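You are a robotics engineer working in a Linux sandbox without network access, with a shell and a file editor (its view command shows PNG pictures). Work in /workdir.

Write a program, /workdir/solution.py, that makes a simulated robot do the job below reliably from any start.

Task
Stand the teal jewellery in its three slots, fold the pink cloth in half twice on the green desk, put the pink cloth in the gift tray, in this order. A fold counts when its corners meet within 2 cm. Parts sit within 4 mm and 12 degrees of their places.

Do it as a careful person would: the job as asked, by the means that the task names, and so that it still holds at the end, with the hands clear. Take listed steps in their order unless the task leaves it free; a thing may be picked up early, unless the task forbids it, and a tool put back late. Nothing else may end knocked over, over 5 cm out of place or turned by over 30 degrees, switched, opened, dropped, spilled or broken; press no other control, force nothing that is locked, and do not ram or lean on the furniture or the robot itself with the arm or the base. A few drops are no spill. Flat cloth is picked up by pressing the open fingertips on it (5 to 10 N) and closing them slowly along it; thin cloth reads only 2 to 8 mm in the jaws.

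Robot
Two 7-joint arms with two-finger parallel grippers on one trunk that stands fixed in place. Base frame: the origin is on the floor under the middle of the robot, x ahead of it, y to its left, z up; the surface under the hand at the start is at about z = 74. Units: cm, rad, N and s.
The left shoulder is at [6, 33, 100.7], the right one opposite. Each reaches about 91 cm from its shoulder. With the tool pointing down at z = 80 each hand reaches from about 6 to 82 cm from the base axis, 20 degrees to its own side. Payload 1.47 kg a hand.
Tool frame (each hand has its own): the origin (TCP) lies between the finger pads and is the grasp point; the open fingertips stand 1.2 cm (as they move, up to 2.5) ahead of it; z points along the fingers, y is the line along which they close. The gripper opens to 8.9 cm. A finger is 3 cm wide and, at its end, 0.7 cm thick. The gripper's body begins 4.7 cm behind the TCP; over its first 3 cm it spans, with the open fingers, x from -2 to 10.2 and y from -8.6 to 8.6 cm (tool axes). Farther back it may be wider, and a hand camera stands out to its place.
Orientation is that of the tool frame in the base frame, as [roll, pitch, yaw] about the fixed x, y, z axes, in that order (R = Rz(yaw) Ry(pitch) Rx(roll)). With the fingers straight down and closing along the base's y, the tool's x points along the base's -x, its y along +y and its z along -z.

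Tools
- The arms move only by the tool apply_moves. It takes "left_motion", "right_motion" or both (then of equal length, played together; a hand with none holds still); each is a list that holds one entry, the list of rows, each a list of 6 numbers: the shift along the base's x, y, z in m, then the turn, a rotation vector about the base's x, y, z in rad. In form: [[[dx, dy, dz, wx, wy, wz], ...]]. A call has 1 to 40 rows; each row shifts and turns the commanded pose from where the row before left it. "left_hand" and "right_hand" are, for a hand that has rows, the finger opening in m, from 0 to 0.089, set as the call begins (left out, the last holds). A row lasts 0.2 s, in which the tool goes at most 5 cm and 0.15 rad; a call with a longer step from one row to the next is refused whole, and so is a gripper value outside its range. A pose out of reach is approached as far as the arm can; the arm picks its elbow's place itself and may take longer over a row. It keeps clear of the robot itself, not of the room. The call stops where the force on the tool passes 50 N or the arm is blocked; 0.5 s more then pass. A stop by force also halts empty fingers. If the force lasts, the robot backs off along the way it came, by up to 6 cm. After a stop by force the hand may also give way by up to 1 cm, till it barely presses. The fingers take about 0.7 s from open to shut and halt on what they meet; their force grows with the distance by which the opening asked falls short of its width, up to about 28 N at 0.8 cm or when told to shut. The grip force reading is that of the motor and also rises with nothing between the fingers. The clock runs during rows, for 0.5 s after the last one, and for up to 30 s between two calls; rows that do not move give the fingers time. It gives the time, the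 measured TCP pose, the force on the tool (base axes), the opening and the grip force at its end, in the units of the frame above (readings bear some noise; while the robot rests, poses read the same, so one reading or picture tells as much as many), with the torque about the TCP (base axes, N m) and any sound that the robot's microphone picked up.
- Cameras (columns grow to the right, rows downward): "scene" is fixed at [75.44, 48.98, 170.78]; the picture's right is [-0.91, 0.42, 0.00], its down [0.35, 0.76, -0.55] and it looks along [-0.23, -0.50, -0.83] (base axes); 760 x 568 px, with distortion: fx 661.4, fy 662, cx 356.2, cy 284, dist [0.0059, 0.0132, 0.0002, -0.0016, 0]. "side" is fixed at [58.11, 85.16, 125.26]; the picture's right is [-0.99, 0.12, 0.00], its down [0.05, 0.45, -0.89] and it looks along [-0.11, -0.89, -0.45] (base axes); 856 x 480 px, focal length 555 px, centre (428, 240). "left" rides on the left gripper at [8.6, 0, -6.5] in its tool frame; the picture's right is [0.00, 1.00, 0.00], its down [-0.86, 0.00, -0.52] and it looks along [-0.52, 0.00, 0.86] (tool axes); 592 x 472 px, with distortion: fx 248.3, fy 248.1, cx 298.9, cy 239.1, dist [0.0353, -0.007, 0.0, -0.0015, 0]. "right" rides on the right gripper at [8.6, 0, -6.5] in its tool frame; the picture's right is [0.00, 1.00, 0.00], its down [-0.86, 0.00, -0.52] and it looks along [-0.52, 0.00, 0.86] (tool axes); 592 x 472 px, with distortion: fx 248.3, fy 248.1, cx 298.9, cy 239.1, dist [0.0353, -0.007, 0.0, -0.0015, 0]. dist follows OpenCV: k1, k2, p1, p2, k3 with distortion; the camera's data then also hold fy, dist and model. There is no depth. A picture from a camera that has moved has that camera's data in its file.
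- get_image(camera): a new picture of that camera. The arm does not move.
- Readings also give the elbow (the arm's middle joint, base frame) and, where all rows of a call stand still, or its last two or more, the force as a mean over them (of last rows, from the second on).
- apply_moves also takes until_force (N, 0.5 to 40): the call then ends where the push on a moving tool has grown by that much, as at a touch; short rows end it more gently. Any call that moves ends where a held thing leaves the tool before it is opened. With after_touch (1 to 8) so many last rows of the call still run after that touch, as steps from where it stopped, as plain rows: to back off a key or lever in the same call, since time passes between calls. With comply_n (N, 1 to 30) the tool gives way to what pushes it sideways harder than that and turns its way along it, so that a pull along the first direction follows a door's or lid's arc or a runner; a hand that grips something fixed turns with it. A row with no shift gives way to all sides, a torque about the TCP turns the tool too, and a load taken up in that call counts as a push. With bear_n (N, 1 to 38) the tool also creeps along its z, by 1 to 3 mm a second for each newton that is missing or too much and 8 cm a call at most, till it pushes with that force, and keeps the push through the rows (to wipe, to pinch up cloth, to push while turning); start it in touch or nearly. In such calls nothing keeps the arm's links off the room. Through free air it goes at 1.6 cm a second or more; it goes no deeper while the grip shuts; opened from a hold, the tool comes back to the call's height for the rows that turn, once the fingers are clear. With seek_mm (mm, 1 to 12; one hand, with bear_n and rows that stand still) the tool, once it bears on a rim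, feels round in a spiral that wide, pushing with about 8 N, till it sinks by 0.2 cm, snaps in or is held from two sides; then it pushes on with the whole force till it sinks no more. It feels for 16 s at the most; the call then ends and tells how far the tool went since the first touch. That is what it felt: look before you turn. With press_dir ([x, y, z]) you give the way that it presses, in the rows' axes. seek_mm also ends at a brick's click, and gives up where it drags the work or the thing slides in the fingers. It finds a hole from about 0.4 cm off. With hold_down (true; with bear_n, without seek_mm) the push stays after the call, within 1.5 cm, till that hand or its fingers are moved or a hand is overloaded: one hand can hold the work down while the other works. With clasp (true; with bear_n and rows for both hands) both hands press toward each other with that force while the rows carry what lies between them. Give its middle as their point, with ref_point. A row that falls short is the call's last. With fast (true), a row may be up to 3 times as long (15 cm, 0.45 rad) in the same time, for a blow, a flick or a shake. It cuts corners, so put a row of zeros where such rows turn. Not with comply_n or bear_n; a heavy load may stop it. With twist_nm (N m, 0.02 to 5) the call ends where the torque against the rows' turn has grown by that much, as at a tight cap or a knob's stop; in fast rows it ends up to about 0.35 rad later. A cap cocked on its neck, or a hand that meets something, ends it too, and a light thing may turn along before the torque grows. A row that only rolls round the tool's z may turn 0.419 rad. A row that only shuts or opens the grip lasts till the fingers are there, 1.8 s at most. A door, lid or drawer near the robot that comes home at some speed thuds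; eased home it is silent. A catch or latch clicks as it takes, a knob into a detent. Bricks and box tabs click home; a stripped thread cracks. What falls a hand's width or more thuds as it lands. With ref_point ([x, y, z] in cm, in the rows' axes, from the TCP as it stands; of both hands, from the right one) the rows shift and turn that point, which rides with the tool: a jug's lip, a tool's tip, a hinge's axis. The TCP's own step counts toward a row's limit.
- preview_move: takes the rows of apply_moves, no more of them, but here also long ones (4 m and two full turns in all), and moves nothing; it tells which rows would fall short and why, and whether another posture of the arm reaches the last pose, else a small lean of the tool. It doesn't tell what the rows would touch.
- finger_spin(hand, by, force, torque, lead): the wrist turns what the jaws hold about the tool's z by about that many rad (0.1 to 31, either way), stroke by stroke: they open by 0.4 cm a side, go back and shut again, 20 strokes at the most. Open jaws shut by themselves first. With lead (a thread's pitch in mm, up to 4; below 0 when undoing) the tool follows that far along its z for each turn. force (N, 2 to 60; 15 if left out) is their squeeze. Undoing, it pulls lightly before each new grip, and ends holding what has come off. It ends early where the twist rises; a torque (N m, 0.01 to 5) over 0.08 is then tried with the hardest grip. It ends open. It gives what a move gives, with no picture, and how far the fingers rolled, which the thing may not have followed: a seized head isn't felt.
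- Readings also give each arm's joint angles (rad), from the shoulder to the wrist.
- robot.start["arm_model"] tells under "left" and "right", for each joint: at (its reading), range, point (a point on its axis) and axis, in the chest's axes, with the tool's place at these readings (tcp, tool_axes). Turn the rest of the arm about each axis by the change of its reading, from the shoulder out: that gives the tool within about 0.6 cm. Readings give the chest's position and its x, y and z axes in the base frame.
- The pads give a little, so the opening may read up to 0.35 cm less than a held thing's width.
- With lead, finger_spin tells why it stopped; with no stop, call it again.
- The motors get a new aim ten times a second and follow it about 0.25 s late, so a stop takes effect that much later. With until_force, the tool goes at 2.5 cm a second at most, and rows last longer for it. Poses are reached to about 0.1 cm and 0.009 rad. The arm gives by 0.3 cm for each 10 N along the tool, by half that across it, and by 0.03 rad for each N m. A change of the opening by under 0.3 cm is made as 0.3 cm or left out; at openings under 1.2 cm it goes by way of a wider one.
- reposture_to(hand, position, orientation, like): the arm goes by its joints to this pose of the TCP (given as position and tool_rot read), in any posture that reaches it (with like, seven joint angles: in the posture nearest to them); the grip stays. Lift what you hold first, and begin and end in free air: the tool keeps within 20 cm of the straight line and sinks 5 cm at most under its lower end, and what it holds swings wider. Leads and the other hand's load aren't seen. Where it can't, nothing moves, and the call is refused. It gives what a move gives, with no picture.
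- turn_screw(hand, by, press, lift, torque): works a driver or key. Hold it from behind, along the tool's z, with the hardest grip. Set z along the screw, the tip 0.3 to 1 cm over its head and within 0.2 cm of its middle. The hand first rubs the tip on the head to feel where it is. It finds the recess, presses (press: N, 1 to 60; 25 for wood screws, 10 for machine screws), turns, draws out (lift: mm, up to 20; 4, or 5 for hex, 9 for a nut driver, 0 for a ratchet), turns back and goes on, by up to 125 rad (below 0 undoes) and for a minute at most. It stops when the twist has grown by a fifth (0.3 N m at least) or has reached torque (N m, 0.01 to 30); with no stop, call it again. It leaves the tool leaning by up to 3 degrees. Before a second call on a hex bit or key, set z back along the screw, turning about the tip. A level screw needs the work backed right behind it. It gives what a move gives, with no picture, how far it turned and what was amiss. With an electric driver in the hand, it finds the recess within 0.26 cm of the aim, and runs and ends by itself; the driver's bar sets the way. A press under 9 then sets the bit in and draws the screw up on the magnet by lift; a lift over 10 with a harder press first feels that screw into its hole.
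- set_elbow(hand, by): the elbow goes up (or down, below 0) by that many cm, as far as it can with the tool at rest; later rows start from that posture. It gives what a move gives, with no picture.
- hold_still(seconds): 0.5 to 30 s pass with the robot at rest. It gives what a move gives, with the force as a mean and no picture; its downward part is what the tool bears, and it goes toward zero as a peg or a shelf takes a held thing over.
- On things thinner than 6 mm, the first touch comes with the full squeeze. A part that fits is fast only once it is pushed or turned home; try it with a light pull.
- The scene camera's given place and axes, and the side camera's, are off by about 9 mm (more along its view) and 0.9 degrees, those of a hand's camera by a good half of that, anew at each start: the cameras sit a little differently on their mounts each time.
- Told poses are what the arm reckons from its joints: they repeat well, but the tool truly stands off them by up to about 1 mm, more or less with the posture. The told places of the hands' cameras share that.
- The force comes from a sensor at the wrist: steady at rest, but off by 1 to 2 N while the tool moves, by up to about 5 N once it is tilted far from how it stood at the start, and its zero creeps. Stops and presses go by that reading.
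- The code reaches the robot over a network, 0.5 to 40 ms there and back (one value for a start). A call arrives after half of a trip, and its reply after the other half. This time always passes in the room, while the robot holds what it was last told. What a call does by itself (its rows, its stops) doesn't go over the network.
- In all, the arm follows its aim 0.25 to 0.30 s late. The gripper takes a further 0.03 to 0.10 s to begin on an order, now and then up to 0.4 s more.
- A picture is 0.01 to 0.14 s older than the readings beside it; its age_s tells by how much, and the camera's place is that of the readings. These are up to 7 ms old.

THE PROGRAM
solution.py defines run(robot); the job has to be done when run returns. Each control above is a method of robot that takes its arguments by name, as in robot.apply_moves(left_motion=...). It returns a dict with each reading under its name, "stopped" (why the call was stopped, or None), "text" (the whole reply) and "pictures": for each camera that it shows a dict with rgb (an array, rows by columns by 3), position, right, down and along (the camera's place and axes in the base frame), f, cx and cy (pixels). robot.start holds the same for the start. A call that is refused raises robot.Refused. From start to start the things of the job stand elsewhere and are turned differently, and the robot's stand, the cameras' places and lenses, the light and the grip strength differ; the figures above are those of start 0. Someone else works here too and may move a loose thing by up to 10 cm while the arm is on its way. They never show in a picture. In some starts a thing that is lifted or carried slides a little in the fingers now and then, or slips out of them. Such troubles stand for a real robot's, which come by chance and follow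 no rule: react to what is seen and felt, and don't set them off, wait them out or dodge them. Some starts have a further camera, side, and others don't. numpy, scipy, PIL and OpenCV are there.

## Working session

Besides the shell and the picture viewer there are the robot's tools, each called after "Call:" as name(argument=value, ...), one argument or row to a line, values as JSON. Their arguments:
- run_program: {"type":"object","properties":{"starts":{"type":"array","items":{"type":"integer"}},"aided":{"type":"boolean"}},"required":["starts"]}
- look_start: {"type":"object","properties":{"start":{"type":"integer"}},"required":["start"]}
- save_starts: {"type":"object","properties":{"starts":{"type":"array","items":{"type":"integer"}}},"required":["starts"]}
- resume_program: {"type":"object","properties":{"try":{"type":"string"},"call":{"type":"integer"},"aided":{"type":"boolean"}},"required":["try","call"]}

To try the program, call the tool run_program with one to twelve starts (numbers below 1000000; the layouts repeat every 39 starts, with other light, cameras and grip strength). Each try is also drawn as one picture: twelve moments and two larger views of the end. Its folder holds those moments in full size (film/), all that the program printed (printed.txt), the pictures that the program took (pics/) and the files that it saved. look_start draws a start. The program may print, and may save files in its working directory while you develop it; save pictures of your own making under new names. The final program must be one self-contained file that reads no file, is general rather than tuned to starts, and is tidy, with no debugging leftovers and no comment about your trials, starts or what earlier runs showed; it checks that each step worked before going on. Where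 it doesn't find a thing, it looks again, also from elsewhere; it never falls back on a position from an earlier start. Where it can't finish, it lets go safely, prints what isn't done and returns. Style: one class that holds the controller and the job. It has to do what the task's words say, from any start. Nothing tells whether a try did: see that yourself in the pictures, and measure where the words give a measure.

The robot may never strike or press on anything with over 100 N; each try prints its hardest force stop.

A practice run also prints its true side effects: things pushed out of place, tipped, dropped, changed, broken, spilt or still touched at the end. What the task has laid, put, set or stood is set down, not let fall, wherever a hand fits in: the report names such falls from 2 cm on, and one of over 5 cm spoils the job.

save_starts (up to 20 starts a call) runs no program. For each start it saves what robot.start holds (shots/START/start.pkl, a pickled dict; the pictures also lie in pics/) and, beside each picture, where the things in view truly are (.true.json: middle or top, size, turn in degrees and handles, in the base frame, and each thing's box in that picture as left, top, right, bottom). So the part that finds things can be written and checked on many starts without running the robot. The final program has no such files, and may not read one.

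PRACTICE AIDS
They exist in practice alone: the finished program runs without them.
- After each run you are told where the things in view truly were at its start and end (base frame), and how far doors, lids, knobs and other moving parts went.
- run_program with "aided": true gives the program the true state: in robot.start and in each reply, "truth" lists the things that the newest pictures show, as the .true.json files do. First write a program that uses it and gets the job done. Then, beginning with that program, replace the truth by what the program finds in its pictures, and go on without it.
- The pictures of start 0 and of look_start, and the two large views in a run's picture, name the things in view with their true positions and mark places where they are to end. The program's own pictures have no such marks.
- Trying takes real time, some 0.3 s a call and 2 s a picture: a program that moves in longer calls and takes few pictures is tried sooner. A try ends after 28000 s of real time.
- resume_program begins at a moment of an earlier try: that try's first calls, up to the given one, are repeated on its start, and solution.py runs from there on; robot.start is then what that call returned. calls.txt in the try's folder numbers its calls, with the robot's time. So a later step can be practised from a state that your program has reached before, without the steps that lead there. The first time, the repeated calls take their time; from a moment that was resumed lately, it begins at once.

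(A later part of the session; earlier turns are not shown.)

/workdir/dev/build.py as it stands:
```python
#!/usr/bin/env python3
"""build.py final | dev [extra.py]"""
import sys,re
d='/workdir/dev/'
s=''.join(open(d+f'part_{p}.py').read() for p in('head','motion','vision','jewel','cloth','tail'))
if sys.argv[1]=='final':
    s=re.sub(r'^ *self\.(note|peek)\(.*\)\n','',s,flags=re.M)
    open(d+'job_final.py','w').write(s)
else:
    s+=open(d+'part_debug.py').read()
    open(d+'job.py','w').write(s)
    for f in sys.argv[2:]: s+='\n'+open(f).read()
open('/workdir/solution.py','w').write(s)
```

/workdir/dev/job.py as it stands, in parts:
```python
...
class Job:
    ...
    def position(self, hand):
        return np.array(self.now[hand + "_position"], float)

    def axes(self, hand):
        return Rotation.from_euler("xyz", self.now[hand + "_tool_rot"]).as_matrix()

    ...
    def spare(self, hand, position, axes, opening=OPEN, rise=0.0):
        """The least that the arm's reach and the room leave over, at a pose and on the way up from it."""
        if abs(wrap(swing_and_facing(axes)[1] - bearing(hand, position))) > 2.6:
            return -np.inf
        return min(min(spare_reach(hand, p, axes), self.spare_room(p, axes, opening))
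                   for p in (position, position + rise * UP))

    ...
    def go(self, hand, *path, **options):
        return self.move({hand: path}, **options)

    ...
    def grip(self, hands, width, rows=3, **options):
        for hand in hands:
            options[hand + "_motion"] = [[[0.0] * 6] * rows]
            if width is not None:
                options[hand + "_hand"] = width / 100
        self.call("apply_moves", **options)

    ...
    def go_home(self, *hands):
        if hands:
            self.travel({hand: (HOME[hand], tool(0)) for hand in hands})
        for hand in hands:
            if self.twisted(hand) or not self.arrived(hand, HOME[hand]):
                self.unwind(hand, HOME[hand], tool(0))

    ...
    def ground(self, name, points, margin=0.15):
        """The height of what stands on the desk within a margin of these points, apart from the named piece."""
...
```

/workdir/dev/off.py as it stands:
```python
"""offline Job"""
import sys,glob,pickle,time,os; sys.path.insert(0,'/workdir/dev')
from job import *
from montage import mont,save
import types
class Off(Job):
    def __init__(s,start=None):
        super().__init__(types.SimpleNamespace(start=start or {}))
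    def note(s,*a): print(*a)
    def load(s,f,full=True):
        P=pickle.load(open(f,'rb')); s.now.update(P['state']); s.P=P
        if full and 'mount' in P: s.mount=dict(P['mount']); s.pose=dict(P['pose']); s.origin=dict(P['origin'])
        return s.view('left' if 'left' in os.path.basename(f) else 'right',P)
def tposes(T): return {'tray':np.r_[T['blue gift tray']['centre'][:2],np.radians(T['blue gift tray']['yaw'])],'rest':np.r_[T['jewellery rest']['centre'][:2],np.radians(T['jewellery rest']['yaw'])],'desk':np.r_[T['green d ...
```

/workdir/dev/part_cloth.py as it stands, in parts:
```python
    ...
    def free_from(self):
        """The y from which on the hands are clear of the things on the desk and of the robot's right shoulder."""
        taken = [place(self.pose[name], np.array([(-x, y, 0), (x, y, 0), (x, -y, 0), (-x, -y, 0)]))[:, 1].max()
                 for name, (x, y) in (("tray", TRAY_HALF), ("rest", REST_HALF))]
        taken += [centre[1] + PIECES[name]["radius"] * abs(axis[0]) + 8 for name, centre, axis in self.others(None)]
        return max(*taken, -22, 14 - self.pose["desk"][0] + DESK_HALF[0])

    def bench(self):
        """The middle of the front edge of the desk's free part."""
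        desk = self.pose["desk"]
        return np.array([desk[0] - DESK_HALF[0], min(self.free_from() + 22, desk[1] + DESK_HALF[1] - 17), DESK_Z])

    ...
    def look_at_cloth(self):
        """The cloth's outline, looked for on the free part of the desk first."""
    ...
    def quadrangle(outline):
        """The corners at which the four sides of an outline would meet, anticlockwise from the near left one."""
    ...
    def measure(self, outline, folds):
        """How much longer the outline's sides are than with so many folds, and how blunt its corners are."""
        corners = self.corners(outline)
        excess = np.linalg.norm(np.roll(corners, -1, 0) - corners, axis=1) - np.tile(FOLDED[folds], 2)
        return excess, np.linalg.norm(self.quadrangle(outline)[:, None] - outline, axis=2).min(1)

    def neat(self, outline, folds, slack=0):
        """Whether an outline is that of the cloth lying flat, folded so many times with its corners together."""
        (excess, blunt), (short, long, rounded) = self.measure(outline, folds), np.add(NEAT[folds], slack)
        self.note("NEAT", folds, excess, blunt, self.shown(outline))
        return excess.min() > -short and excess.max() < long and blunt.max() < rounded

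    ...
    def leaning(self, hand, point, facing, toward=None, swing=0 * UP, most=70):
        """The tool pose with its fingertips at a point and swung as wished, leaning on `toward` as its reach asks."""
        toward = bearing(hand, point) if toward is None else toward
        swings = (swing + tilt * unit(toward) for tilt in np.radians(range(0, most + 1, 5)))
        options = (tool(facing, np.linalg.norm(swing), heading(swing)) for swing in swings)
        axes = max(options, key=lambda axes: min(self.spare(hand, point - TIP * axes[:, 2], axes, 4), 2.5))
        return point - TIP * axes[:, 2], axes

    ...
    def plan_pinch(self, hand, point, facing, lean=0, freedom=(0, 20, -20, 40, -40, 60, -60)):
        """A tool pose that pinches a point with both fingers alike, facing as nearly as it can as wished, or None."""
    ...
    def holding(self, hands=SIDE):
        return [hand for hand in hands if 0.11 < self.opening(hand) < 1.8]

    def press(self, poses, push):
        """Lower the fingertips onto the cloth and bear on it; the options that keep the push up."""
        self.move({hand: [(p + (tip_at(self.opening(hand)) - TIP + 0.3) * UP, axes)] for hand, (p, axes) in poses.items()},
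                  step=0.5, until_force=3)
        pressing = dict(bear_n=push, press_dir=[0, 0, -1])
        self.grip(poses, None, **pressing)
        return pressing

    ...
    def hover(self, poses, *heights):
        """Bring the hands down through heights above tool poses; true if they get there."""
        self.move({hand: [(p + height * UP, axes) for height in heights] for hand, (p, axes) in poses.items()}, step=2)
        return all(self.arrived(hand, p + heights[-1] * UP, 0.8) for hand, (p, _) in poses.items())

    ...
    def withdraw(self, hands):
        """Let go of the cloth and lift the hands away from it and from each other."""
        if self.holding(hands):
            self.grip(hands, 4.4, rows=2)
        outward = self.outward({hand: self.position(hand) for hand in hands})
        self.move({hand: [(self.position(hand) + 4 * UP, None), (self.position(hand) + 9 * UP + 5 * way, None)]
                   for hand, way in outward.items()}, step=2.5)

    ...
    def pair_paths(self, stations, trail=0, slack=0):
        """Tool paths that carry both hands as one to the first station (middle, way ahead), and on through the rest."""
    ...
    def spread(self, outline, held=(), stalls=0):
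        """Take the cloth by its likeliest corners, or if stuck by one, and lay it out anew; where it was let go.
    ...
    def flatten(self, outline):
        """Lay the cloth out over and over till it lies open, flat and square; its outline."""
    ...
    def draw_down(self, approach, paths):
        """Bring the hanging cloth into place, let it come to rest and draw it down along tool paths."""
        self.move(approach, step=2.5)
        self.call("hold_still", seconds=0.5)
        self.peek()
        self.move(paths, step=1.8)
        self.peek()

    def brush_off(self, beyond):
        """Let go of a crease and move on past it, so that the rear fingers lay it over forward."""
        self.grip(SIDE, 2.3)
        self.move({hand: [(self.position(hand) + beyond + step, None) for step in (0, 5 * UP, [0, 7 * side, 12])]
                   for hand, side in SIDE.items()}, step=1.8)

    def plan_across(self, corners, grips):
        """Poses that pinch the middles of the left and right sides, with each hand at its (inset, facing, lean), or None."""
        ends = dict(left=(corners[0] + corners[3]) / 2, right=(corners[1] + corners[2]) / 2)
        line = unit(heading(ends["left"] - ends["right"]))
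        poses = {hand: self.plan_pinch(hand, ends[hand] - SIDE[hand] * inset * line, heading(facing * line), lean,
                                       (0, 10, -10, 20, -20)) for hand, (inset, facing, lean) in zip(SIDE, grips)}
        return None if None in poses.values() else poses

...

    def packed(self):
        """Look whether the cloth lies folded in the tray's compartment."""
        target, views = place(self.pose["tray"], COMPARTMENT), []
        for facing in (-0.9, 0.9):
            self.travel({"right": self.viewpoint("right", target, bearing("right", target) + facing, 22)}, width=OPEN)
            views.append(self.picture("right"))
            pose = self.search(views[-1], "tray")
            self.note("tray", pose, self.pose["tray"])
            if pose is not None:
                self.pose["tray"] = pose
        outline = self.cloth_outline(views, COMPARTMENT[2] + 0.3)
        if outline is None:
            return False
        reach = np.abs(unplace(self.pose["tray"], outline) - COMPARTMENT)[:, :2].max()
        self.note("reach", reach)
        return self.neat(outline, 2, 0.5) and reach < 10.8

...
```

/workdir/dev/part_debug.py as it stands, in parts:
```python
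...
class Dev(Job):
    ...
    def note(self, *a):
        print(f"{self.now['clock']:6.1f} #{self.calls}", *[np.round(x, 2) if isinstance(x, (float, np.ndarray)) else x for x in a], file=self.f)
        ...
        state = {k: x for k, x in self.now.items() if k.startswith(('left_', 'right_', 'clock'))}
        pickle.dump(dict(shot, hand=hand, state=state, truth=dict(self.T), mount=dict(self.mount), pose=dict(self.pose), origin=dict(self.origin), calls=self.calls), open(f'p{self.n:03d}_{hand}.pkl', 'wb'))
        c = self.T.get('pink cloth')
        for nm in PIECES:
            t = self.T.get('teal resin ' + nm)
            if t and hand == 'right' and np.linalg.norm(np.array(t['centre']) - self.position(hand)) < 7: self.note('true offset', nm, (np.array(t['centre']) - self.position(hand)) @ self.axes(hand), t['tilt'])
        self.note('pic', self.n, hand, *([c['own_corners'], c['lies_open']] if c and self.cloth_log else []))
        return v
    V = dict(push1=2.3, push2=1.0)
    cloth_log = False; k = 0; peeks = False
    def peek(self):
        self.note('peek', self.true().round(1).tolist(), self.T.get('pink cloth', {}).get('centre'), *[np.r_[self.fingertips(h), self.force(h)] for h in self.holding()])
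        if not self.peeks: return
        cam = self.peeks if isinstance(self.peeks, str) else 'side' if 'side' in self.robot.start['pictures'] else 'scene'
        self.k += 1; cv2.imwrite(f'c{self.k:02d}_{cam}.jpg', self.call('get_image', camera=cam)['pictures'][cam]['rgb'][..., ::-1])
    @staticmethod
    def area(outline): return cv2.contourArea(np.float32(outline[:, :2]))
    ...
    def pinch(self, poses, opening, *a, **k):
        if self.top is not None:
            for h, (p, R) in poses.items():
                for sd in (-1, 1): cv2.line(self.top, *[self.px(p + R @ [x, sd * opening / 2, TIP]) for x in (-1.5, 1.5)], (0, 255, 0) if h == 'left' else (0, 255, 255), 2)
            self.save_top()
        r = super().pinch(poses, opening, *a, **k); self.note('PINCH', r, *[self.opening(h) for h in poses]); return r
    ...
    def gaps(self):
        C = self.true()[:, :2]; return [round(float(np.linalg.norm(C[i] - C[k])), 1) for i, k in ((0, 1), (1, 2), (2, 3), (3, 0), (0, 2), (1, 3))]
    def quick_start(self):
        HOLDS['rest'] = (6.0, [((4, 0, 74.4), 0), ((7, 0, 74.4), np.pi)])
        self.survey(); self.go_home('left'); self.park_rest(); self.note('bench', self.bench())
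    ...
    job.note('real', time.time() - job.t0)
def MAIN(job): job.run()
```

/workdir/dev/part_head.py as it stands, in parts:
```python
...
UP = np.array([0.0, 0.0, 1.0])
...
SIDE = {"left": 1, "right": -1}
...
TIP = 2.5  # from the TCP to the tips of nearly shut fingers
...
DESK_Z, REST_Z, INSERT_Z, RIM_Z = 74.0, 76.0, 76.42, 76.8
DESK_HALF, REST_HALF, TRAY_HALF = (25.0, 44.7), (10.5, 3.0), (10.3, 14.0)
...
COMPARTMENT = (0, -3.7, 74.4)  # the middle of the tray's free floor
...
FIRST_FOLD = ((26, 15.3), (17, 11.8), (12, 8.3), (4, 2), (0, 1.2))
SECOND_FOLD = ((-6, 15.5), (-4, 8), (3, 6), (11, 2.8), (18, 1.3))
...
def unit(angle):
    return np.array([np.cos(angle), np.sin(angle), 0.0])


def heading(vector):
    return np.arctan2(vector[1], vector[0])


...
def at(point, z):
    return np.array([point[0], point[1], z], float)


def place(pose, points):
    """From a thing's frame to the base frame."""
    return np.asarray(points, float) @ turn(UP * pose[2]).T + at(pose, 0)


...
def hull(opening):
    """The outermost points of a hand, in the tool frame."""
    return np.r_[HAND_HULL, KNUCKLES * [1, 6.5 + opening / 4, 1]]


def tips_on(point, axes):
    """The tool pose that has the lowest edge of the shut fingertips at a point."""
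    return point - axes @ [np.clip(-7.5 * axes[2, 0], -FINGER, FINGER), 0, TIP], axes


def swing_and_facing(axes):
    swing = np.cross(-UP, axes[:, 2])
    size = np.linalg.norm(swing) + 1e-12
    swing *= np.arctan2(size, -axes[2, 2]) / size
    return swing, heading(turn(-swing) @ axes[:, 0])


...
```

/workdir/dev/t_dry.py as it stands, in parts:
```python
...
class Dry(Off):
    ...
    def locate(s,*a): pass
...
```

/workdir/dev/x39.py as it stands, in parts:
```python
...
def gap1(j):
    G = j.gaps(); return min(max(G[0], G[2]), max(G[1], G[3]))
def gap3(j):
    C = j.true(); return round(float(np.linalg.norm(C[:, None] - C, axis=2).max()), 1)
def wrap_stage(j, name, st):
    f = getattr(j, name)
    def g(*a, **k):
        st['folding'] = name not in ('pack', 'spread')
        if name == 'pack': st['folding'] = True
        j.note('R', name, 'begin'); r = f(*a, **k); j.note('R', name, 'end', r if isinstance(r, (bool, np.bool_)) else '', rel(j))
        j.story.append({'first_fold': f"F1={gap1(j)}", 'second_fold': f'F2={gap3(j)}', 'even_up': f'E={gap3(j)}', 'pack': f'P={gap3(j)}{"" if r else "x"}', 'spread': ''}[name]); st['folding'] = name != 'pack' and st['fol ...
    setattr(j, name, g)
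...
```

View /workdir/view/a.png

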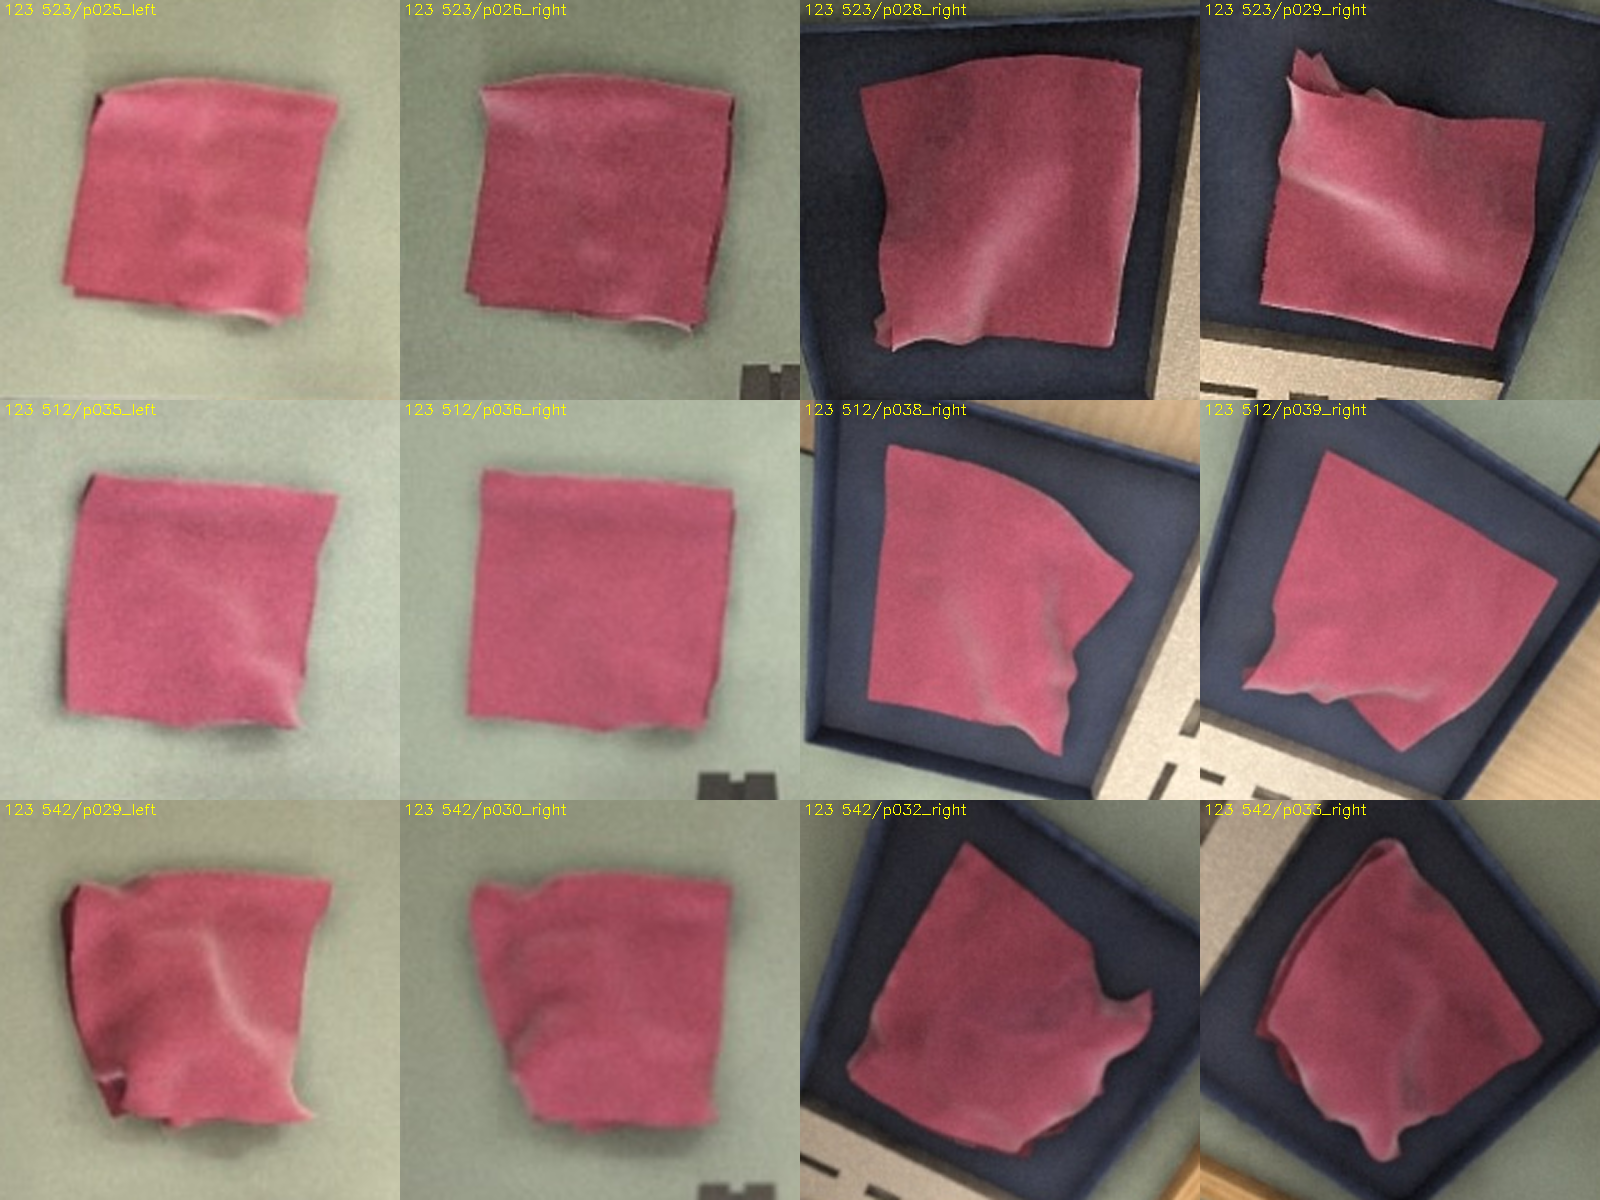

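```bash
cd /workdir/dev; cp part_cloth.py old_cloth_123.py; python3 - <<'E'
s=open('part_cloth.py').read()
a=s.index('    def plan_across'); b=s.index('    def packed')
new='''    def plan_across(self, corners, grips, shifts):
        """Poses that pinch the left and right sides so far beyond their middles, each at (inset, facing, lean), or None."""
        ends = dict(left=(corners[0] + corners[3]) / 2, right=(corners[1] + corners[2]) / 2)
        line = unit(heading(ends["left"] - ends["right"]))
        poses = {hand: self.plan_pinch(hand, ends[hand] - SIDE[hand] * inset * line + shift * np.cross(line, UP),
                                       heading(facing * line), lean, (0, 10, -10, 20, -20))
                 for hand, (inset, facing, lean), shift in zip(SIDE, grips, shifts)}
        return None if None in poses.values() else poses

    def first_fold(self, outline):
        """Lift the cloth by the middles of two hems, turn it a quarter and draw it down to the left, doubled."""
        corners = self.corners(outline)
        self.skew = np.linalg.norm(corners[0] - corners[2]) - np.linalg.norm(corners[1] - corners[3])
        poses = self.plan_across(corners, [(2.3, 1, 0), (2.3, 1, 0)], (0.18, 0.18))
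        if poses is None:
            self.spread(outline)
        elif self.pinch(poses, 4, 8) == list(SIDE):
            left_edge = self.pose["desk"][1] + DESK_HALF[1]
            end = at((self.bench()[0] + 17, max(self.free_from() + 27, min(left_edge - 8, 18))), DESK_Z)
            stations = [(end + [0, -back, height], -np.pi / 2) for back, height in FIRST_FOLD]
            self.draw_down(*self.pair_paths(stations, -0.43))
            self.brush_off(np.array([0, 4, 0]))
        else:
            self.withdraw(SIDE)

    def second_fold(self, outline):
        """Lift the strip by the middles of its long sides and draw it over the desk's front edge, doubled.

        The hems draw unevenly into the pinch, depending on the way in which the weave is skewed.
        """
        corners, shifts = self.corners(outline), (-0.2, np.interp(self.skew, [-0.2, 0.5], [-0.5, 0.05]))
        poses = (self.plan_across(corners, [(2, 1, -0.37), (2.4, -1, 0)], shifts)
                 or self.plan_across(corners, [(2, 1, 0), (2.4, -1, -0.37)], shifts))
        if poses and self.pinch(poses, 7.2, 8, narrow=2.4) == list(SIDE):
            edge = at((self.bench()[0], self.free_from() + 16), DESK_Z)
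            stations = [(edge + [ahead, 0, height], 0) for ahead, height in SECOND_FOLD]
            self.draw_down(*self.pair_paths(stations, 0.35, -0.1))
            self.brush_off(np.array([3, 0, 0]))
        elif poses:
            self.withdraw(SIDE)

    def corner_path(self, end, inward, steps):
        """Tool poses for the held corner, each so far toward the cloth's middle from a point and so high above it."""
        poses = (self.leaning("right", end + along * inward + height * UP, heading(inward)) for along, height in steps)
        return [tips_on(position + TIP * axes[:, 2], axes) for position, axes in poses]

    def laying(self):
        L = 16.3 - self.V['inset']
        return ((L, L + 6), (L, L + 0.5), (0.65 * L, 0.58 * L), (0.25 * L, 3.2), (0, 0.4), (0, 0), (2.4, 5), (2.4, 0))

    def take_corner(self, outline):
        """Take the folded cloth's open corner and lift it; where it was held and the way to the middle from there, or None."""
        corners = self.quadrangle(outline)
        inward = unit(heading(corners[3] - corners[1]))
        spot = corners[1] + self.V['inset'] * inward
        pose = self.plan_pinch("right", spot, heading(inward), 0, (0, 10, -10))
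        if pose is None:
            return None
        self.pinch({"right": pose}, self.V['w'], self.V['push'], narrow=self.V['narrow'])
        self.peek()
        L = 16.3 - self.V['inset']
        self.go("right", *self.corner_path(spot, inward, ((0.37 * L, 4), (0.7 * L, 0.87 * L), (L, L + 6))), step=2.5)
        return (spot, inward) if self.holding(["right"]) else None

    def part_fingers(self, pose):
        """Bear on the cloth and open the fingers along it, which draws the ridge between them flat."""
        pressing = self.press({"right": pose}, 5)
        for width in (4, 5.4, 6.5):
            self.grip(["right"], width, rows=2, **pressing)
        self.shift("right", 5 * UP, step=2)
        self.peek()

    def lay_by_corner(self, approach, path):
        """Let the cloth hang from its open corner, which rounds both creases where they belong, and lay it down."""
        *path, low, end, above, ridge = path
        self.draw_down({"right": approach}, {"right": path})
        self.go("right", low, step=0.5, until_force=5)
        self.part_fingers(end)
        self.go("right", above, width=2.4)
        self.hover({"right": ridge}, 1.2)
        self.part_fingers(ridge)

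    def even_up(self, outline):
        """Bring the corners of the folded cloth together and lay it down again where it was."""
        self.go_home("left")
        taken = self.take_corner(outline)
        if taken:
            spot, inward = taken
            home = at((self.bench()[0] + 7.5, self.free_from() + 10), DESK_Z) + self.V['inset'] * unit(np.pi / 4)
            first, *path = self.corner_path(home, unit(np.pi / 4), self.laying())
            self.lay_by_corner([first], path)

    def plan_packing(self):
        """The tool path that lays the cloth along a diagonal of the compartment, clear of the jewellery."""
        middle, plans = place(self.pose["tray"], COMPARTMENT), []
        LAYING = self.laying()
        for rank, diagonal in enumerate(self.pose["tray"][2] + np.radians([45, 135, -135, -45])):
            path = self.corner_path(middle - (8.3 - self.V['inset']) * unit(diagonal), unit(diagonal), ((LAYING[0][0], LAYING[0][1] + 7), *LAYING))
            body = np.concatenate([position + hull(6.5) @ axes.T for position, axes in path])
            room = min((body[:, 2] - self.ground(None, body, 2.5)).min(), *(self.spare("right", *pose, 6.5) for pose in path))
            lean = np.linalg.norm(swing_and_facing(path[-1][1])[0])
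            plans.append((min(room, 1) - lean - rank / 10, path))
        self.note("plan", np.array([p[0] for p in plans]))
        return max(plans, key=lambda plan: plan[0])[1]

    def pack(self, outline):
        """Carry the folded cloth by its open corner into the compartment; true if it lies there neatly."""
        self.go_home("left")
        self.locate("tray", "right")
        if not self.take_corner(outline):
            return False
        above, first, *path = self.plan_packing()
        self.lay_by_corner([(at(self.position("right"), above[0][2]), None), above, first], path)
        return self.packed()

'''
open('part_cloth.py','w').write(s[:a]+new+s[b:])
d=open('part_debug.py').read()
d=d.replace("V = dict(push1=2.3, push2=1.0)","V = dict(w=8.6, inset=2.7, push=3, narrow=0)")
open('part_debug.py','w').write(d)
x=open('x39.py').read()
x=x[:x.index('def MAIN')]+'''VAR = dict(G1=(8.6, 2.7, 3, 0), G2=(8.6, 3.4, 4, 0), G3=(7.2, 3.0, 6, 0), PA=(5, 4.1, 8, 0), PB=(7.2, 4.9, 8, 2.4), PC=(4, 3.6, 8, 0))
def MAIN(j):
    look = j.look_at_cloth; st = dict(folding=False); neat = j.neat; limit = 400
    j.quick_start()
    def limited():
        if j.now['clock'] > limit + 150 * st['folding']: raise Enough
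        return look()
    j.look_at_cloth = limited
    for n in ('first_fold', 'second_fold', 'even_up', 'pack', 'spread'): wrap_stage(j, n, st)
    def use(name):
        j.V = dict(zip(('w', 'inset', 'push', 'narrow'), VAR[name])); j.note('VAR', name); j.story.append(name)
    def seen(folds):
        o = j.look_at_cloth(); j.story.pop(); neat(o, folds); j.story.append(f"b{j.measure(o, folds)[1][1]:.1f}"); return o
    rng = np.random.default_rng()
    try:
        o = j.look_at_cloth()
        while True:
            o = j.flatten(o); j.first_fold(o); o = seen(1)
            if not (gap1(j) < 3.5 and max(j.gaps()) > 25): continue
            j.second_fold(o); o = seen(2)
            order = [rng.choice(['G1', 'G2', 'G3']), *rng.permutation(['PA', 'PB', 'PC']), *rng.permutation(['G1', 'G2', 'G3'])]
            order = [order[i] for i in (0, 1, 2, 4, 3, 5, 6)]
            if gap3(j) < 1.6: order = order[1:]
            for name in order:
                if gap3(j) > 6: break
                use(str(name))
                if j.now['clock'] > 450 or name == order[-1] and len(j.story) > 30:
                    j.pack(o); return
                j.even_up(o); o = seen(2)
            else:
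                use('PA'); j.pack(o); return
    except Enough: pass
    finally: print(' '.join(str(x) for x in j.story if x != '').replace(' 0.', ' .'))
'''
open('x40.py','w').write(x)
E
python3 build.py dev x40.py; sed -i 's/j.take_corner=lambda \*a: tk(\*a) or out.append(.take NONE.)/j.take_corner=lambda *a: tk(*a) or out.append("take NONE")/' t_dry.py; python3 t_dry.py | cut -c1-250 | head -30
```

```text
9 [50. 21.] room 22 ["f2 clear -0.3 ('r', '[68. 10. 77.]', '[ 0.   0.6 -0.8]', -101)"]
13 [50. 10.] room 22 ["f1 apart -2.0 ('l', '[78. -5. 91.]', '[ 0.3 -0.6 -0.8]', 0)"]
22 [50. 13.] room 28 ["f1 apart -2.0 ('l', '[78. -5. 91.]', '[ 0.3 -0.6 -0.8]', 0)"]
```

Call:
run_program(
  starts=[562,601,565,604,574,613,570,609,581,620,577,616],
  aided=true,
)

```text
start 562: the program ran to its end; ended at 418 s after 223 calls; force stops 0; side effects: none; picture: runs/124_start562/film.png
truly, at the start (base frame, cm): blue gift tray middle [56.1, -21.0, 75.4], turned 147.0 degrees; teal resin bangle middle [45.3, 25.0, 78.2], turned 65.0 degrees; teal resin ring middle [42.2, 18.3, 76.5], turned 65.0 degrees; teal resin pendant middle [40.0, 13.5, 76.7], turned 65.0 degrees; pink cloth middle [52.6, 15.0, 75.7], its own corners [[55.4, 4.5, 74.1], [47.5, 10.3, 74.1], [55.8, 26.1, 74.1], [56.9, 23.7, 74.1]], 22% lying open; green desk top [54.9, -11.2, 74.0], turned -90.0 degrees; gift tray top [58.1, -17.9, 74.4], turned 147.0 degrees; jewellery rest middle [43.1, 20.3, 75.0], turned -115.0 degrees
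truly, at the end (base frame, cm): blue gift tray middle [56.1, -21.0, 75.4], turned 147.0 degrees; teal resin bangle middle [35.4, -31.2, 78.2], turned 111.0 degrees; teal resin ring middle [38.0, -38.6, 76.5], turned 111.0 degrees; teal resin pendant middle [39.9, -43.5, 76.7], turned 111.0 degrees; pink cloth middle [59.7, 16.7, 74.8], its own corners [[59.2, 1.1, 74.4], [64.4, 3.1, 74.6], [51.3, 25.6, 74.1], [54.6, 25.5, 74.1]], 29% lying open; green desk top [54.9, -11.2, 74.0], turned -90.0 degrees; gift tray top [58.1, -17.9, 74.4], turned 147.0 degrees; door lever middle [82.2, 51.2, 102.1], turned to -0.0 degrees (shut 0.0, open 40.0); jewellery rest middle [37.4, -36.6, 75.0], turned -69.0 degrees
truly, parts that move: door lever turns from 0 (shut) to 40 (open) degrees: -0 at the start, -0 to -0 on the way, -0 at the end
0.2 .63 .96 .92 .98 F1=0.4 b0.4 F2=3.5 b1.4 G3 E=15.8 b0.5

start 601: the program ran to its end; ended at 451 s after 249 calls; force stops 0; side effects: none; picture: runs/124_start601/film.png
truly, at the start (base frame, cm): blue gift tray middle [56.1, -21.0, 75.4], turned 147.0 degrees; teal resin bangle middle [45.3, 25.0, 78.2], turned 65.0 degrees; teal resin ring middle [42.2, 18.3, 76.5], turned 65.0 degrees; teal resin pendant middle [40.0, 13.4, 76.7], turned 65.0 degrees; pink cloth middle [52.6, 14.9, 75.7], its own corners [[55.4, 4.5, 74.1], [47.5, 10.2, 74.1], [55.8, 26.1, 74.1], [56.9, 23.7, 74.1]], 22% lying open; green desk top [54.9, -11.2, 74.0], turned -90.0 degrees; gift tray top [58.1, -17.9, 74.4], turned 147.0 degrees; jewellery rest middle [43.1, 20.3, 75.0], turned -115.0 degrees
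truly, at the end (base frame, cm): blue gift tray middle [56.1, -21.0, 75.4], turned 147.0 degrees; teal resin bangle middle [35.6, -31.8, 78.2], turned 111.0 degrees; teal resin ring middle [38.2, -38.8, 76.5], turned 111.0 degrees; teal resin pendant middle [40.1, -43.8, 76.7], turned 111.0 degrees; pink cloth middle [44.7, 12.8, 75.1], its own corners [[54.2, 19.1, 75.7], [41.8, 3.2, 75.7], [51.1, 8.2, 74.7], [50.4, 20.1, 74.4]], 35% lying open; green desk top [54.9, -11.2, 74.0], turned -90.0 degrees; gift tray top [58.1, -17.9, 74.4], turned 147.0 degrees; jewellery rest middle [37.4, -36.7, 75.0], turned -69.0 degrees
truly, parts that move: door lever turns from 0 (shut) to 40 (open) degrees: -0 at the start, -0 to -0 on the way, -0 at the end
0.2 .63 .85 .97 .99 F1=0.8 b0.2 F2=2.1 b1.5 G1 E=1.4 b1.1 PC E=9.4 b1.7

start 565: the program ran to its end; ended at 463 s after 265 calls; force stops 0; side effects: none; picture: runs/124_start565/film.png
truly, at the start (base frame, cm): blue gift tray middle [60.0, -41.0, 75.4], turned -141.0 degrees; teal resin bangle middle [48.5, 9.8, 78.2], turned 62.0 degrees; teal resin ring middle [45.0, 3.3, 76.5], turned 62.0 degrees; teal resin pendant middle [42.5, -1.4, 76.7], turned 62.0 degrees; pink cloth middle [65.9, 0.9, 75.9], its own corners [[66.3, -8.5, 74.1], [59.4, 1.6, 75.1], [71.8, 9.8, 74.1], [66.8, 7.7, 76.1]], 20% lying open; green desk top [59.9, -16.2, 74.0], turned -90.0 degrees; gift tray top [57.7, -38.1, 74.4], turned -141.0 degrees; jewellery rest middle [46.0, 5.2, 75.0], turned -118.0 degrees
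truly, at the end (base frame, cm): blue gift tray middle [60.0, -41.0, 75.4], turned -141.0 degrees; teal resin bangle middle [51.4, -20.9, 78.2], turned 32.0 degrees; teal resin ring middle [45.2, -24.8, 76.5], turned 32.0 degrees; teal resin pendant middle [40.6, -27.6, 76.7], turned 32.0 degrees; pink cloth middle [46.4, 24.5, 74.0], its own corners [[47.1, 19.3, 74.5], [48.1, 12.1, 74.2], [52.4, 12.9, 74.1], [47.6, 19.7, 74.5]], 32% lying open; green desk top [59.9, -16.2, 74.0], turned -90.0 degrees; gift tray top [57.7, -38.1, 74.4], turned -141.0 degrees
truly, parts that move: door lever turns from 0 (shut) to 40 (open) degrees: -0 at the start, -0 to -0 on the way, -0 at the end
0.18 .84 .94 .97 .99 F1=0.6 b0.8 F2=3.8 b1.6 G1 E=3.2 b0.2 PC E=11.5 b1.4

start 604: the program ran to its end; ended at 550 s after 331 calls; force stops 0; side effects: none; picture: runs/124_start604/film.png
truly, at the start (base frame, cm): blue gift tray middle [60.0, -41.0, 75.4], turned -141.0 degrees; teal resin bangle middle [48.5, 9.8, 78.2], turned 62.0 degrees; teal resin ring middle [45.0, 3.3, 76.5], turned 62.0 degrees; teal resin pendant middle [42.5, -1.4, 76.7], turned 62.0 degrees; pink cloth middle [65.9, 0.9, 75.9], its own corners [[66.3, -8.5, 74.1], [59.4, 1.6, 75.1], [71.8, 9.8, 74.1], [66.8, 7.7, 76.1]], 20% lying open; green desk top [59.9, -16.2, 74.0], turned -90.0 degrees; gift tray top [57.7, -38.1, 74.4], turned -141.0 degrees; jewellery rest middle [46.0, 5.2, 75.0], turned -118.0 degrees
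truly, at the end (base frame, cm): blue gift tray middle [60.1, -41.0, 75.4], turned -141.0 degrees; teal resin bangle middle [56.8, -18.9, 78.2], turned 2.0 degrees; teal resin ring middle [49.4, -19.2, 76.5], turned 2.0 degrees; teal resin pendant middle [44.1, -19.4, 76.7], turned 3.0 degrees; pink cloth middle [59.8, -43.3, 76.4], its own corners [[51.2, -45.1, 76.0], [69.8, -37.2, 75.6], [51.1, -50.3, 74.1], [62.7, -34.3, 74.5]], 23% lying open; green desk top [59.9, -16.2, 74.0], turned -90.0 degrees; gift tray top [57.7, -38.1, 74.4], turned -141.0 degrees; jewellery rest middle [51.6, -19.1, 75.0], turned -178.0 degrees
truly, parts that move: door lever turns from 0 (shut) to 40 (open) degrees: -0 at the start, -0 to -0 on the way, -0 at the end
0.18 .53 .86 .98 .99 F1=0.9 b0.6 F2=1.6 b0.6 G1 E=1.3 b0.2 PA E=4.6 b1.8 PB E=5.2 b1.4 G1 E=3.1 b1.5 PC .24 P=22.9x

start 574: the program ran to its end; ended at 557 s after 340 calls; force stops 0; side effects: none; picture: runs/124_start574/film.png
truly, at the start (base frame, cm): blue gift tray middle [60.8, -22.6, 75.4], turned -87.0 degrees; teal resin bangle middle [44.7, 15.6, 78.2], turned 114.0 degrees; teal resin ring middle [47.7, 8.8, 76.5], turned 114.0 degrees; teal resin pendant middle [49.8, 3.9, 76.7], turned 114.0 degrees; pink cloth middle [64.2, 14.6, 75.9], its own corners [[70.9, 2.9, 74.1], [61.6, 11.3, 74.0], [66.2, 25.7, 74.1], [61.0, 23.4, 76.0]], 23% lying open; green desk top [59.9, -16.2, 74.0], turned -90.0 degrees; gift tray top [57.1, -22.8, 74.4], turned -87.0 degrees; jewellery rest middle [46.8, 10.8, 75.0], turned -66.0 degrees
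truly, at the end (base frame, cm): blue gift tray middle [60.8, -22.6, 75.4], turned -87.0 degrees; teal resin bangle middle [40.3, -27.5, 78.2], turned 99.0 degrees; teal resin ring middle [41.4, -34.8, 76.5], turned 99.0 degrees; teal resin pendant middle [42.3, -40.1, 76.7], turned 99.0 degrees; pink cloth middle [58.4, -25.4, 75.3], its own corners [[51.3, -17.4, 74.5], [53.3, -20.3, 74.5], [52.8, -20.8, 75.1], [51.3, -17.6, 74.9]], 22% lying open; green desk top [59.9, -16.2, 74.0], turned -90.0 degrees; gift tray top [57.1, -22.8, 74.4], turned -87.0 degrees; jewellery rest middle [41.1, -32.7, 75.0], turned -81.0 degrees
truly, parts that move: door lever turns from 0 (shut) to 40 (open) degrees: -0 at the start, -0 to -0 on the way, -0 at the end
0.21 .64 .97 .99 .99 F1=1.0 b0.7 F2=5.1 b2.0 G3 E=4.3 b1.7 PA E=4.7 b1.5 PC E=3.4 b1.0 G1 E=3.2 b1.0 PB .24 P=3.8x

start 613: the program ran to its end; ended at 447 s after 234 calls; force stops 0; side effects: none; picture: runs/124_start613/film.png
truly, at the start (base frame, cm): blue gift tray middle [60.8, -22.6, 75.4], turned -87.0 degrees; teal resin bangle middle [44.7, 15.6, 78.2], turned 114.0 degrees; teal resin ring middle [47.7, 8.8, 76.5], turned 114.0 degrees; teal resin pendant middle [49.8, 3.9, 76.7], turned 114.0 degrees; pink cloth middle [64.2, 14.6, 75.9], its own corners [[70.9, 2.9, 74.1], [61.6, 11.3, 74.0], [66.2, 25.7, 74.1], [61.0, 23.4, 76.0]], 23% lying open; green desk top [59.9, -16.2, 74.0], turned -90.0 degrees; gift tray top [57.1, -22.8, 74.4], turned -87.0 degrees; jewellery rest middle [46.8, 10.8, 75.0], turned -66.0 degrees
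truly, at the end (base frame, cm): blue gift tray middle [60.8, -22.6, 75.4], turned -87.0 degrees; teal resin bangle middle [39.9, -26.9, 78.2], turned 99.0 degrees; teal resin ring middle [41.2, -34.6, 76.5], turned 99.0 degrees; teal resin pendant middle [42.0, -39.8, 76.7], turned 99.0 degrees; pink cloth middle [44.1, 9.9, 74.6], its own corners [[35.9, 19.4, 74.1], [37.3, -3.0, 74.3], [34.7, -0.6, 74.0], [42.3, 23.4, 74.1]], 46% lying open; green desk top [59.9, -16.2, 74.0], turned -90.0 degrees; gift tray top [57.1, -22.8, 74.4], turned -87.0 degrees; jewellery rest middle [40.9, -32.6, 75.0], turned -81.0 degrees
truly, parts that move: door lever turns from 0 (shut) to 40 (open) degrees: -0 at the start, -0 to -0 on the way, -0 at the end
0.21 .61 .72 .97 .99 F1=0.6 b0.5 F2=7.9 b0.2 .43 .45

start 570: the program ran to its end; ended at 495 s after 286 calls; force stops 0; side effects: none; picture: runs/124_start570/film.png
truly, at the start (base frame, cm): blue gift tray middle [60.5, -39.5, 75.4], turned 18.0 degrees; teal resin bangle middle [42.6, 9.2, 78.2], turned 124.0 degrees; teal resin ring middle [46.7, 3.1, 76.5], turned 124.0 degrees; teal resin pendant middle [49.7, -1.3, 76.7], turned 124.0 degrees; pink cloth middle [64.7, 2.7, 75.5], its own corners [[70.2, -6.0, 74.1], [60.1, -1.4, 74.1], [66.4, 15.5, 74.1], [68.8, 13.3, 74.1]], 27% lying open; green desk top [59.9, -16.2, 74.0], turned -90.0 degrees; gift tray top [61.7, -43.0, 74.4], turned 18.0 degrees; jewellery rest middle [45.5, 4.9, 75.0], turned -56.0 degrees
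truly, at the end (base frame, cm): blue gift tray middle [60.5, -39.5, 75.4], turned 18.0 degrees; teal resin bangle middle [40.6, -33.6, 78.2], turned 94.0 degrees; teal resin ring middle [41.1, -40.9, 76.5], turned 94.0 degrees; teal resin pendant middle [41.5, -46.2, 76.7], turned 94.0 degrees; pink cloth middle [49.5, -5.6, 75.4], its own corners [[52.5, -1.9, 74.1], [54.4, 0.3, 74.0], [40.0, -15.2, 74.1], [41.1, -13.2, 74.1]], 24% lying open; green desk top [59.9, -16.2, 74.0], turned -90.0 degrees; gift tray top [61.7, -43.0, 74.4], turned 18.0 degrees; jewellery rest middle [41.0, -38.8, 75.0], turned -86.0 degrees
truly, parts that move: door lever turns from 0 (shut) to 40 (open) degrees: -0 at the start, -0 to -0 on the way, -0 at the end
0.26 .82 .89 .97 .98 F1=0.8 b0.2 F2=3.9 b1.9 G2 E=3.5 b1.2 PB E=3.3 b1.3 PA E=7.6 b1.6

start 609: the program ran to its end; ended at 436 s after 225 calls; force stops 0; side effects: none; picture: runs/124_start609/film.png
truly, at the start (base frame, cm): blue gift tray middle [60.5, -39.5, 75.4], turned 18.0 degrees; teal resin bangle middle [42.6, 9.2, 78.2], turned 124.0 degrees; teal resin ring middle [46.7, 3.1, 76.5], turned 124.0 degrees; teal resin pendant middle [49.7, -1.3, 76.7], turned 124.0 degrees; pink cloth middle [64.7, 2.7, 75.5], its own corners [[70.2, -6.0, 74.1], [60.1, -1.4, 74.1], [66.4, 15.5, 74.1], [68.8, 13.3, 74.1]], 27% lying open; green desk top [59.9, -16.2, 74.0], turned -90.0 degrees; gift tray top [61.7, -43.0, 74.4], turned 18.0 degrees; jewellery rest middle [45.5, 4.9, 75.0], turned -56.0 degrees
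truly, at the end (base frame, cm): blue gift tray middle [60.5, -39.5, 75.4], turned 18.0 degrees; teal resin bangle middle [40.6, -33.4, 78.2], turned 94.0 degrees; teal resin ring middle [41.2, -40.8, 76.5], turned 94.0 degrees; teal resin pendant middle [41.6, -46.1, 76.7], turned 95.0 degrees; pink cloth middle [55.3, 0.0, 74.2], its own corners [[66.7, -9.0, 74.2], [43.8, -15.7, 74.1], [39.3, 12.9, 74.1], [68.6, 15.0, 74.1]], 91% lying open; green desk top [59.9, -16.2, 74.0], turned -90.0 degrees; gift tray top [61.7, -43.0, 74.4], turned 18.0 degrees; jewellery rest middle [41.0, -38.6, 75.0], turned -86.0 degrees; door lever middle [87.2, 46.2, 102.1], turned to -0.0 degrees (shut 0.0, open 40.0)
truly, parts that move: door lever turns from 0 (shut) to 40 (open) degrees: -0 at the start, -0 to -0 on the way, -0 at the end
0.26 .8 .83 .96 .94 .98 .96 .93

start 581: the program ran to its end; ended at 474 s after 249 calls; force stops 0; side effects: none; picture: runs/124_start581/film.png
truly, at the start (base frame, cm): blue gift tray middle [71.8, -16.5, 75.4], turned 21.0 degrees; teal resin bangle middle [55.2, 23.2, 78.2], turned 118.0 degrees; teal resin ring middle [58.7, 16.7, 76.5], turned 118.0 degrees; teal resin pendant middle [61.2, 12.0, 76.7], turned 118.0 degrees; pink cloth middle [72.9, 22.4, 75.9], its own corners [[76.3, 13.1, 74.1], [67.9, 20.2, 74.1], [75.6, 34.0, 74.1], [73.7, 31.6, 77.1]], 22% lying open; green desk top [69.9, -6.2, 74.0], turned -90.0 degrees; gift tray top [73.1, -20.0, 74.4], turned 21.0 degrees; jewellery rest middle [57.7, 18.6, 75.0], turned -62.0 degrees
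truly, at the end (base frame, cm): blue gift tray middle [71.8, -16.5, 75.4], turned 21.0 degrees; teal resin bangle middle [51.6, -18.0, 78.2], turned 118.0 degrees; teal resin ring middle [55.0, -24.4, 76.5], turned 118.0 degrees; teal resin pendant middle [57.4, -29.2, 76.7], turned 118.0 degrees; pink cloth middle [74.8, 21.2, 74.8], its own corners [[63.2, 26.5, 74.1], [71.0, 6.8, 74.8], [74.2, 11.7, 74.1], [78.1, 33.9, 74.1]], 41% lying open; green desk top [69.9, -6.2, 74.0], turned -90.0 degrees; gift tray top [73.1, -20.0, 74.4], turned 21.0 degrees; door lever middle [97.2, 56.2, 102.1], turned to -0.0 degrees (shut 0.0, open 40.0); jewellery rest middle [54.0, -22.6, 75.0], turned -62.0 degrees
truly, parts that move: door lever turns from 0 (shut) to 40 (open) degrees: -0 at the start, -0 to -0 on the way, -0 at the end
0.2 .49 .95 .95 .98 .99 1.0 F1=1.4 b0.8 F2=5.1 b3.0 G3 E=16.8 b1.2

start 620: the program ran to its end; ended at 429 s after 215 calls; force stops 0; side effects: none; picture: runs/124_start620/film.png
truly, at the start (base frame, cm): blue gift tray middle [71.8, -16.5, 75.4], turned 21.0 degrees; teal resin bangle middle [55.2, 23.2, 78.2], turned 118.0 degrees; teal resin ring middle [58.7, 16.7, 76.5], turned 118.0 degrees; teal resin pendant middle [61.2, 12.0, 76.7], turned 118.0 degrees; pink cloth middle [72.9, 22.4, 75.9], its own corners [[76.3, 13.1, 74.1], [67.9, 20.2, 74.1], [75.6, 34.0, 74.1], [73.7, 31.6, 77.1]], 22% lying open; green desk top [69.9, -6.2, 74.0], turned -90.0 degrees; gift tray top [73.1, -20.0, 74.4], turned 21.0 degrees; jewellery rest middle [57.7, 18.6, 75.0], turned -62.0 degrees
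truly, at the end (base frame, cm): blue gift tray middle [71.8, -16.5, 75.4], turned 21.0 degrees; teal resin bangle middle [51.5, -18.2, 78.2], turned 118.0 degrees; teal resin ring middle [55.0, -24.7, 76.5], turned 118.0 degrees; teal resin pendant middle [57.5, -29.4, 76.7], turned 118.0 degrees; pink cloth middle [72.5, 19.1, 74.7], its own corners [[78.3, 36.5, 75.7], [72.9, 12.0, 75.3], [71.6, 2.6, 74.1], [57.3, 27.0, 74.1]], 54% lying open; green desk top [69.9, -6.2, 74.0], turned -90.0 degrees; gift tray top [73.1, -20.0, 74.4], turned 21.0 degrees; door lever middle [97.2, 56.2, 102.1], turned to -0.0 degrees (shut 0.0, open 40.0); jewellery rest middle [54.0, -22.8, 75.0], turned -62.0 degrees
truly, parts that move: door lever turns from 0 (shut) to 40 (open) degrees: -0 at the start, -0 to -0 on the way, -0 at the end
0.2 .53 .83 .88 .79 .56 .34

start 577: the program ran to its end; ended at 493 s after 281 calls; force stops 0; side effects: none; picture: runs/124_start577/film.png
truly, at the start (base frame, cm): blue gift tray middle [56.5, -36.8, 75.4], turned -7.0 degrees; teal resin bangle middle [48.3, 17.1, 78.2], turned 73.0 degrees; teal resin ring middle [46.1, 10.0, 76.5], turned 73.0 degrees; teal resin pendant middle [44.5, 4.9, 76.7], turned 73.0 degrees; pink cloth middle [61.5, 12.2, 75.7], its own corners [[62.5, 1.9, 74.1], [55.5, 10.9, 74.2], [65.6, 21.6, 74.1], [68.3, 19.9, 74.1]], 25% lying open; green desk top [59.9, -11.2, 74.0], turned -90.0 degrees; gift tray top [56.1, -40.5, 74.4], turned -7.0 degrees; jewellery rest middle [46.7, 12.1, 75.0], turned -107.0 degrees
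truly, at the end (base frame, cm): blue gift tray middle [56.5, -36.8, 75.4], turned -7.0 degrees; teal resin bangle middle [39.6, -18.1, 78.2], turned 88.0 degrees; teal resin ring middle [39.3, -25.5, 76.5], turned 88.0 degrees; teal resin pendant middle [39.1, -30.8, 76.7], turned 88.0 degrees; pink cloth middle [45.8, 1.5, 75.1], its own corners [[54.7, 1.8, 74.1], [54.7, 1.7, 74.2], [50.3, 5.5, 74.1], [50.7, 3.6, 74.1]], 20% lying open; green desk top [59.9, -11.2, 74.0], turned -90.0 degrees; gift tray top [56.1, -40.5, 74.4], turned -7.0 degrees; jewellery rest middle [39.4, -23.4, 75.0], turned -92.0 degrees
truly, parts that move: door lever turns from 0 (shut) to 40 (open) degrees: -0 at the start, -0 to -0 on the way, -0 at the end
0.24 .87 .88 .88 .98 1.0 F1=0.4 b0.2 F2=2.4 b0.5 G1 E=3.6 b0.3 PA E=6.7 b1.8

start 616: the program ran to its end; ended at 419 s after 242 calls; force stops 0; side effects: none; picture: runs/124_start616/film.png
truly, at the start (base frame, cm): blue gift tray middle [56.5, -36.8, 75.4], turned -7.0 degrees; teal resin bangle middle [48.3, 17.1, 78.2], turned 73.0 degrees; teal resin ring middle [46.1, 10.0, 76.5], turned 73.0 degrees; teal resin pendant middle [44.5, 4.9, 76.7], turned 73.0 degrees; pink cloth middle [61.5, 12.2, 75.7], its own corners [[62.5, 1.9, 74.1], [55.5, 10.9, 74.2], [65.6, 21.6, 74.1], [68.3, 19.9, 74.1]], 25% lying open; green desk top [59.9, -11.2, 74.0], turned -90.0 degrees; gift tray top [56.1, -40.5, 74.4], turned -7.0 degrees; jewellery rest middle [46.7, 12.1, 75.0], turned -107.0 degrees
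truly, at the end (base frame, cm): blue gift tray middle [56.5, -36.8, 75.4], turned -7.0 degrees; teal resin bangle middle [39.7, -17.4, 78.2], turned 88.0 degrees; teal resin ring middle [39.4, -25.2, 76.5], turned 88.0 degrees; teal resin pendant middle [39.3, -30.5, 76.7], turned 88.0 degrees; pink cloth middle [49.6, 23.6, 75.1], its own corners [[45.7, 33.0, 75.8], [43.8, 30.0, 75.7], [55.2, 11.2, 74.7], [52.5, 11.7, 74.8]], 30% lying open; green desk top [59.9, -11.2, 74.0], turned -90.0 degrees; gift tray top [56.1, -40.5, 74.4], turned -7.0 degrees
truly, parts that move: door lever turns from 0 (shut) to 40 (open) degrees: -0 at the start, -0 to -0 on the way, -0 at the end
0.24 .72 .93 .95 .98 .98 F1=0.6 b0.6 F2=1.9 b1.1 G3 E=6.7 b1.5
```

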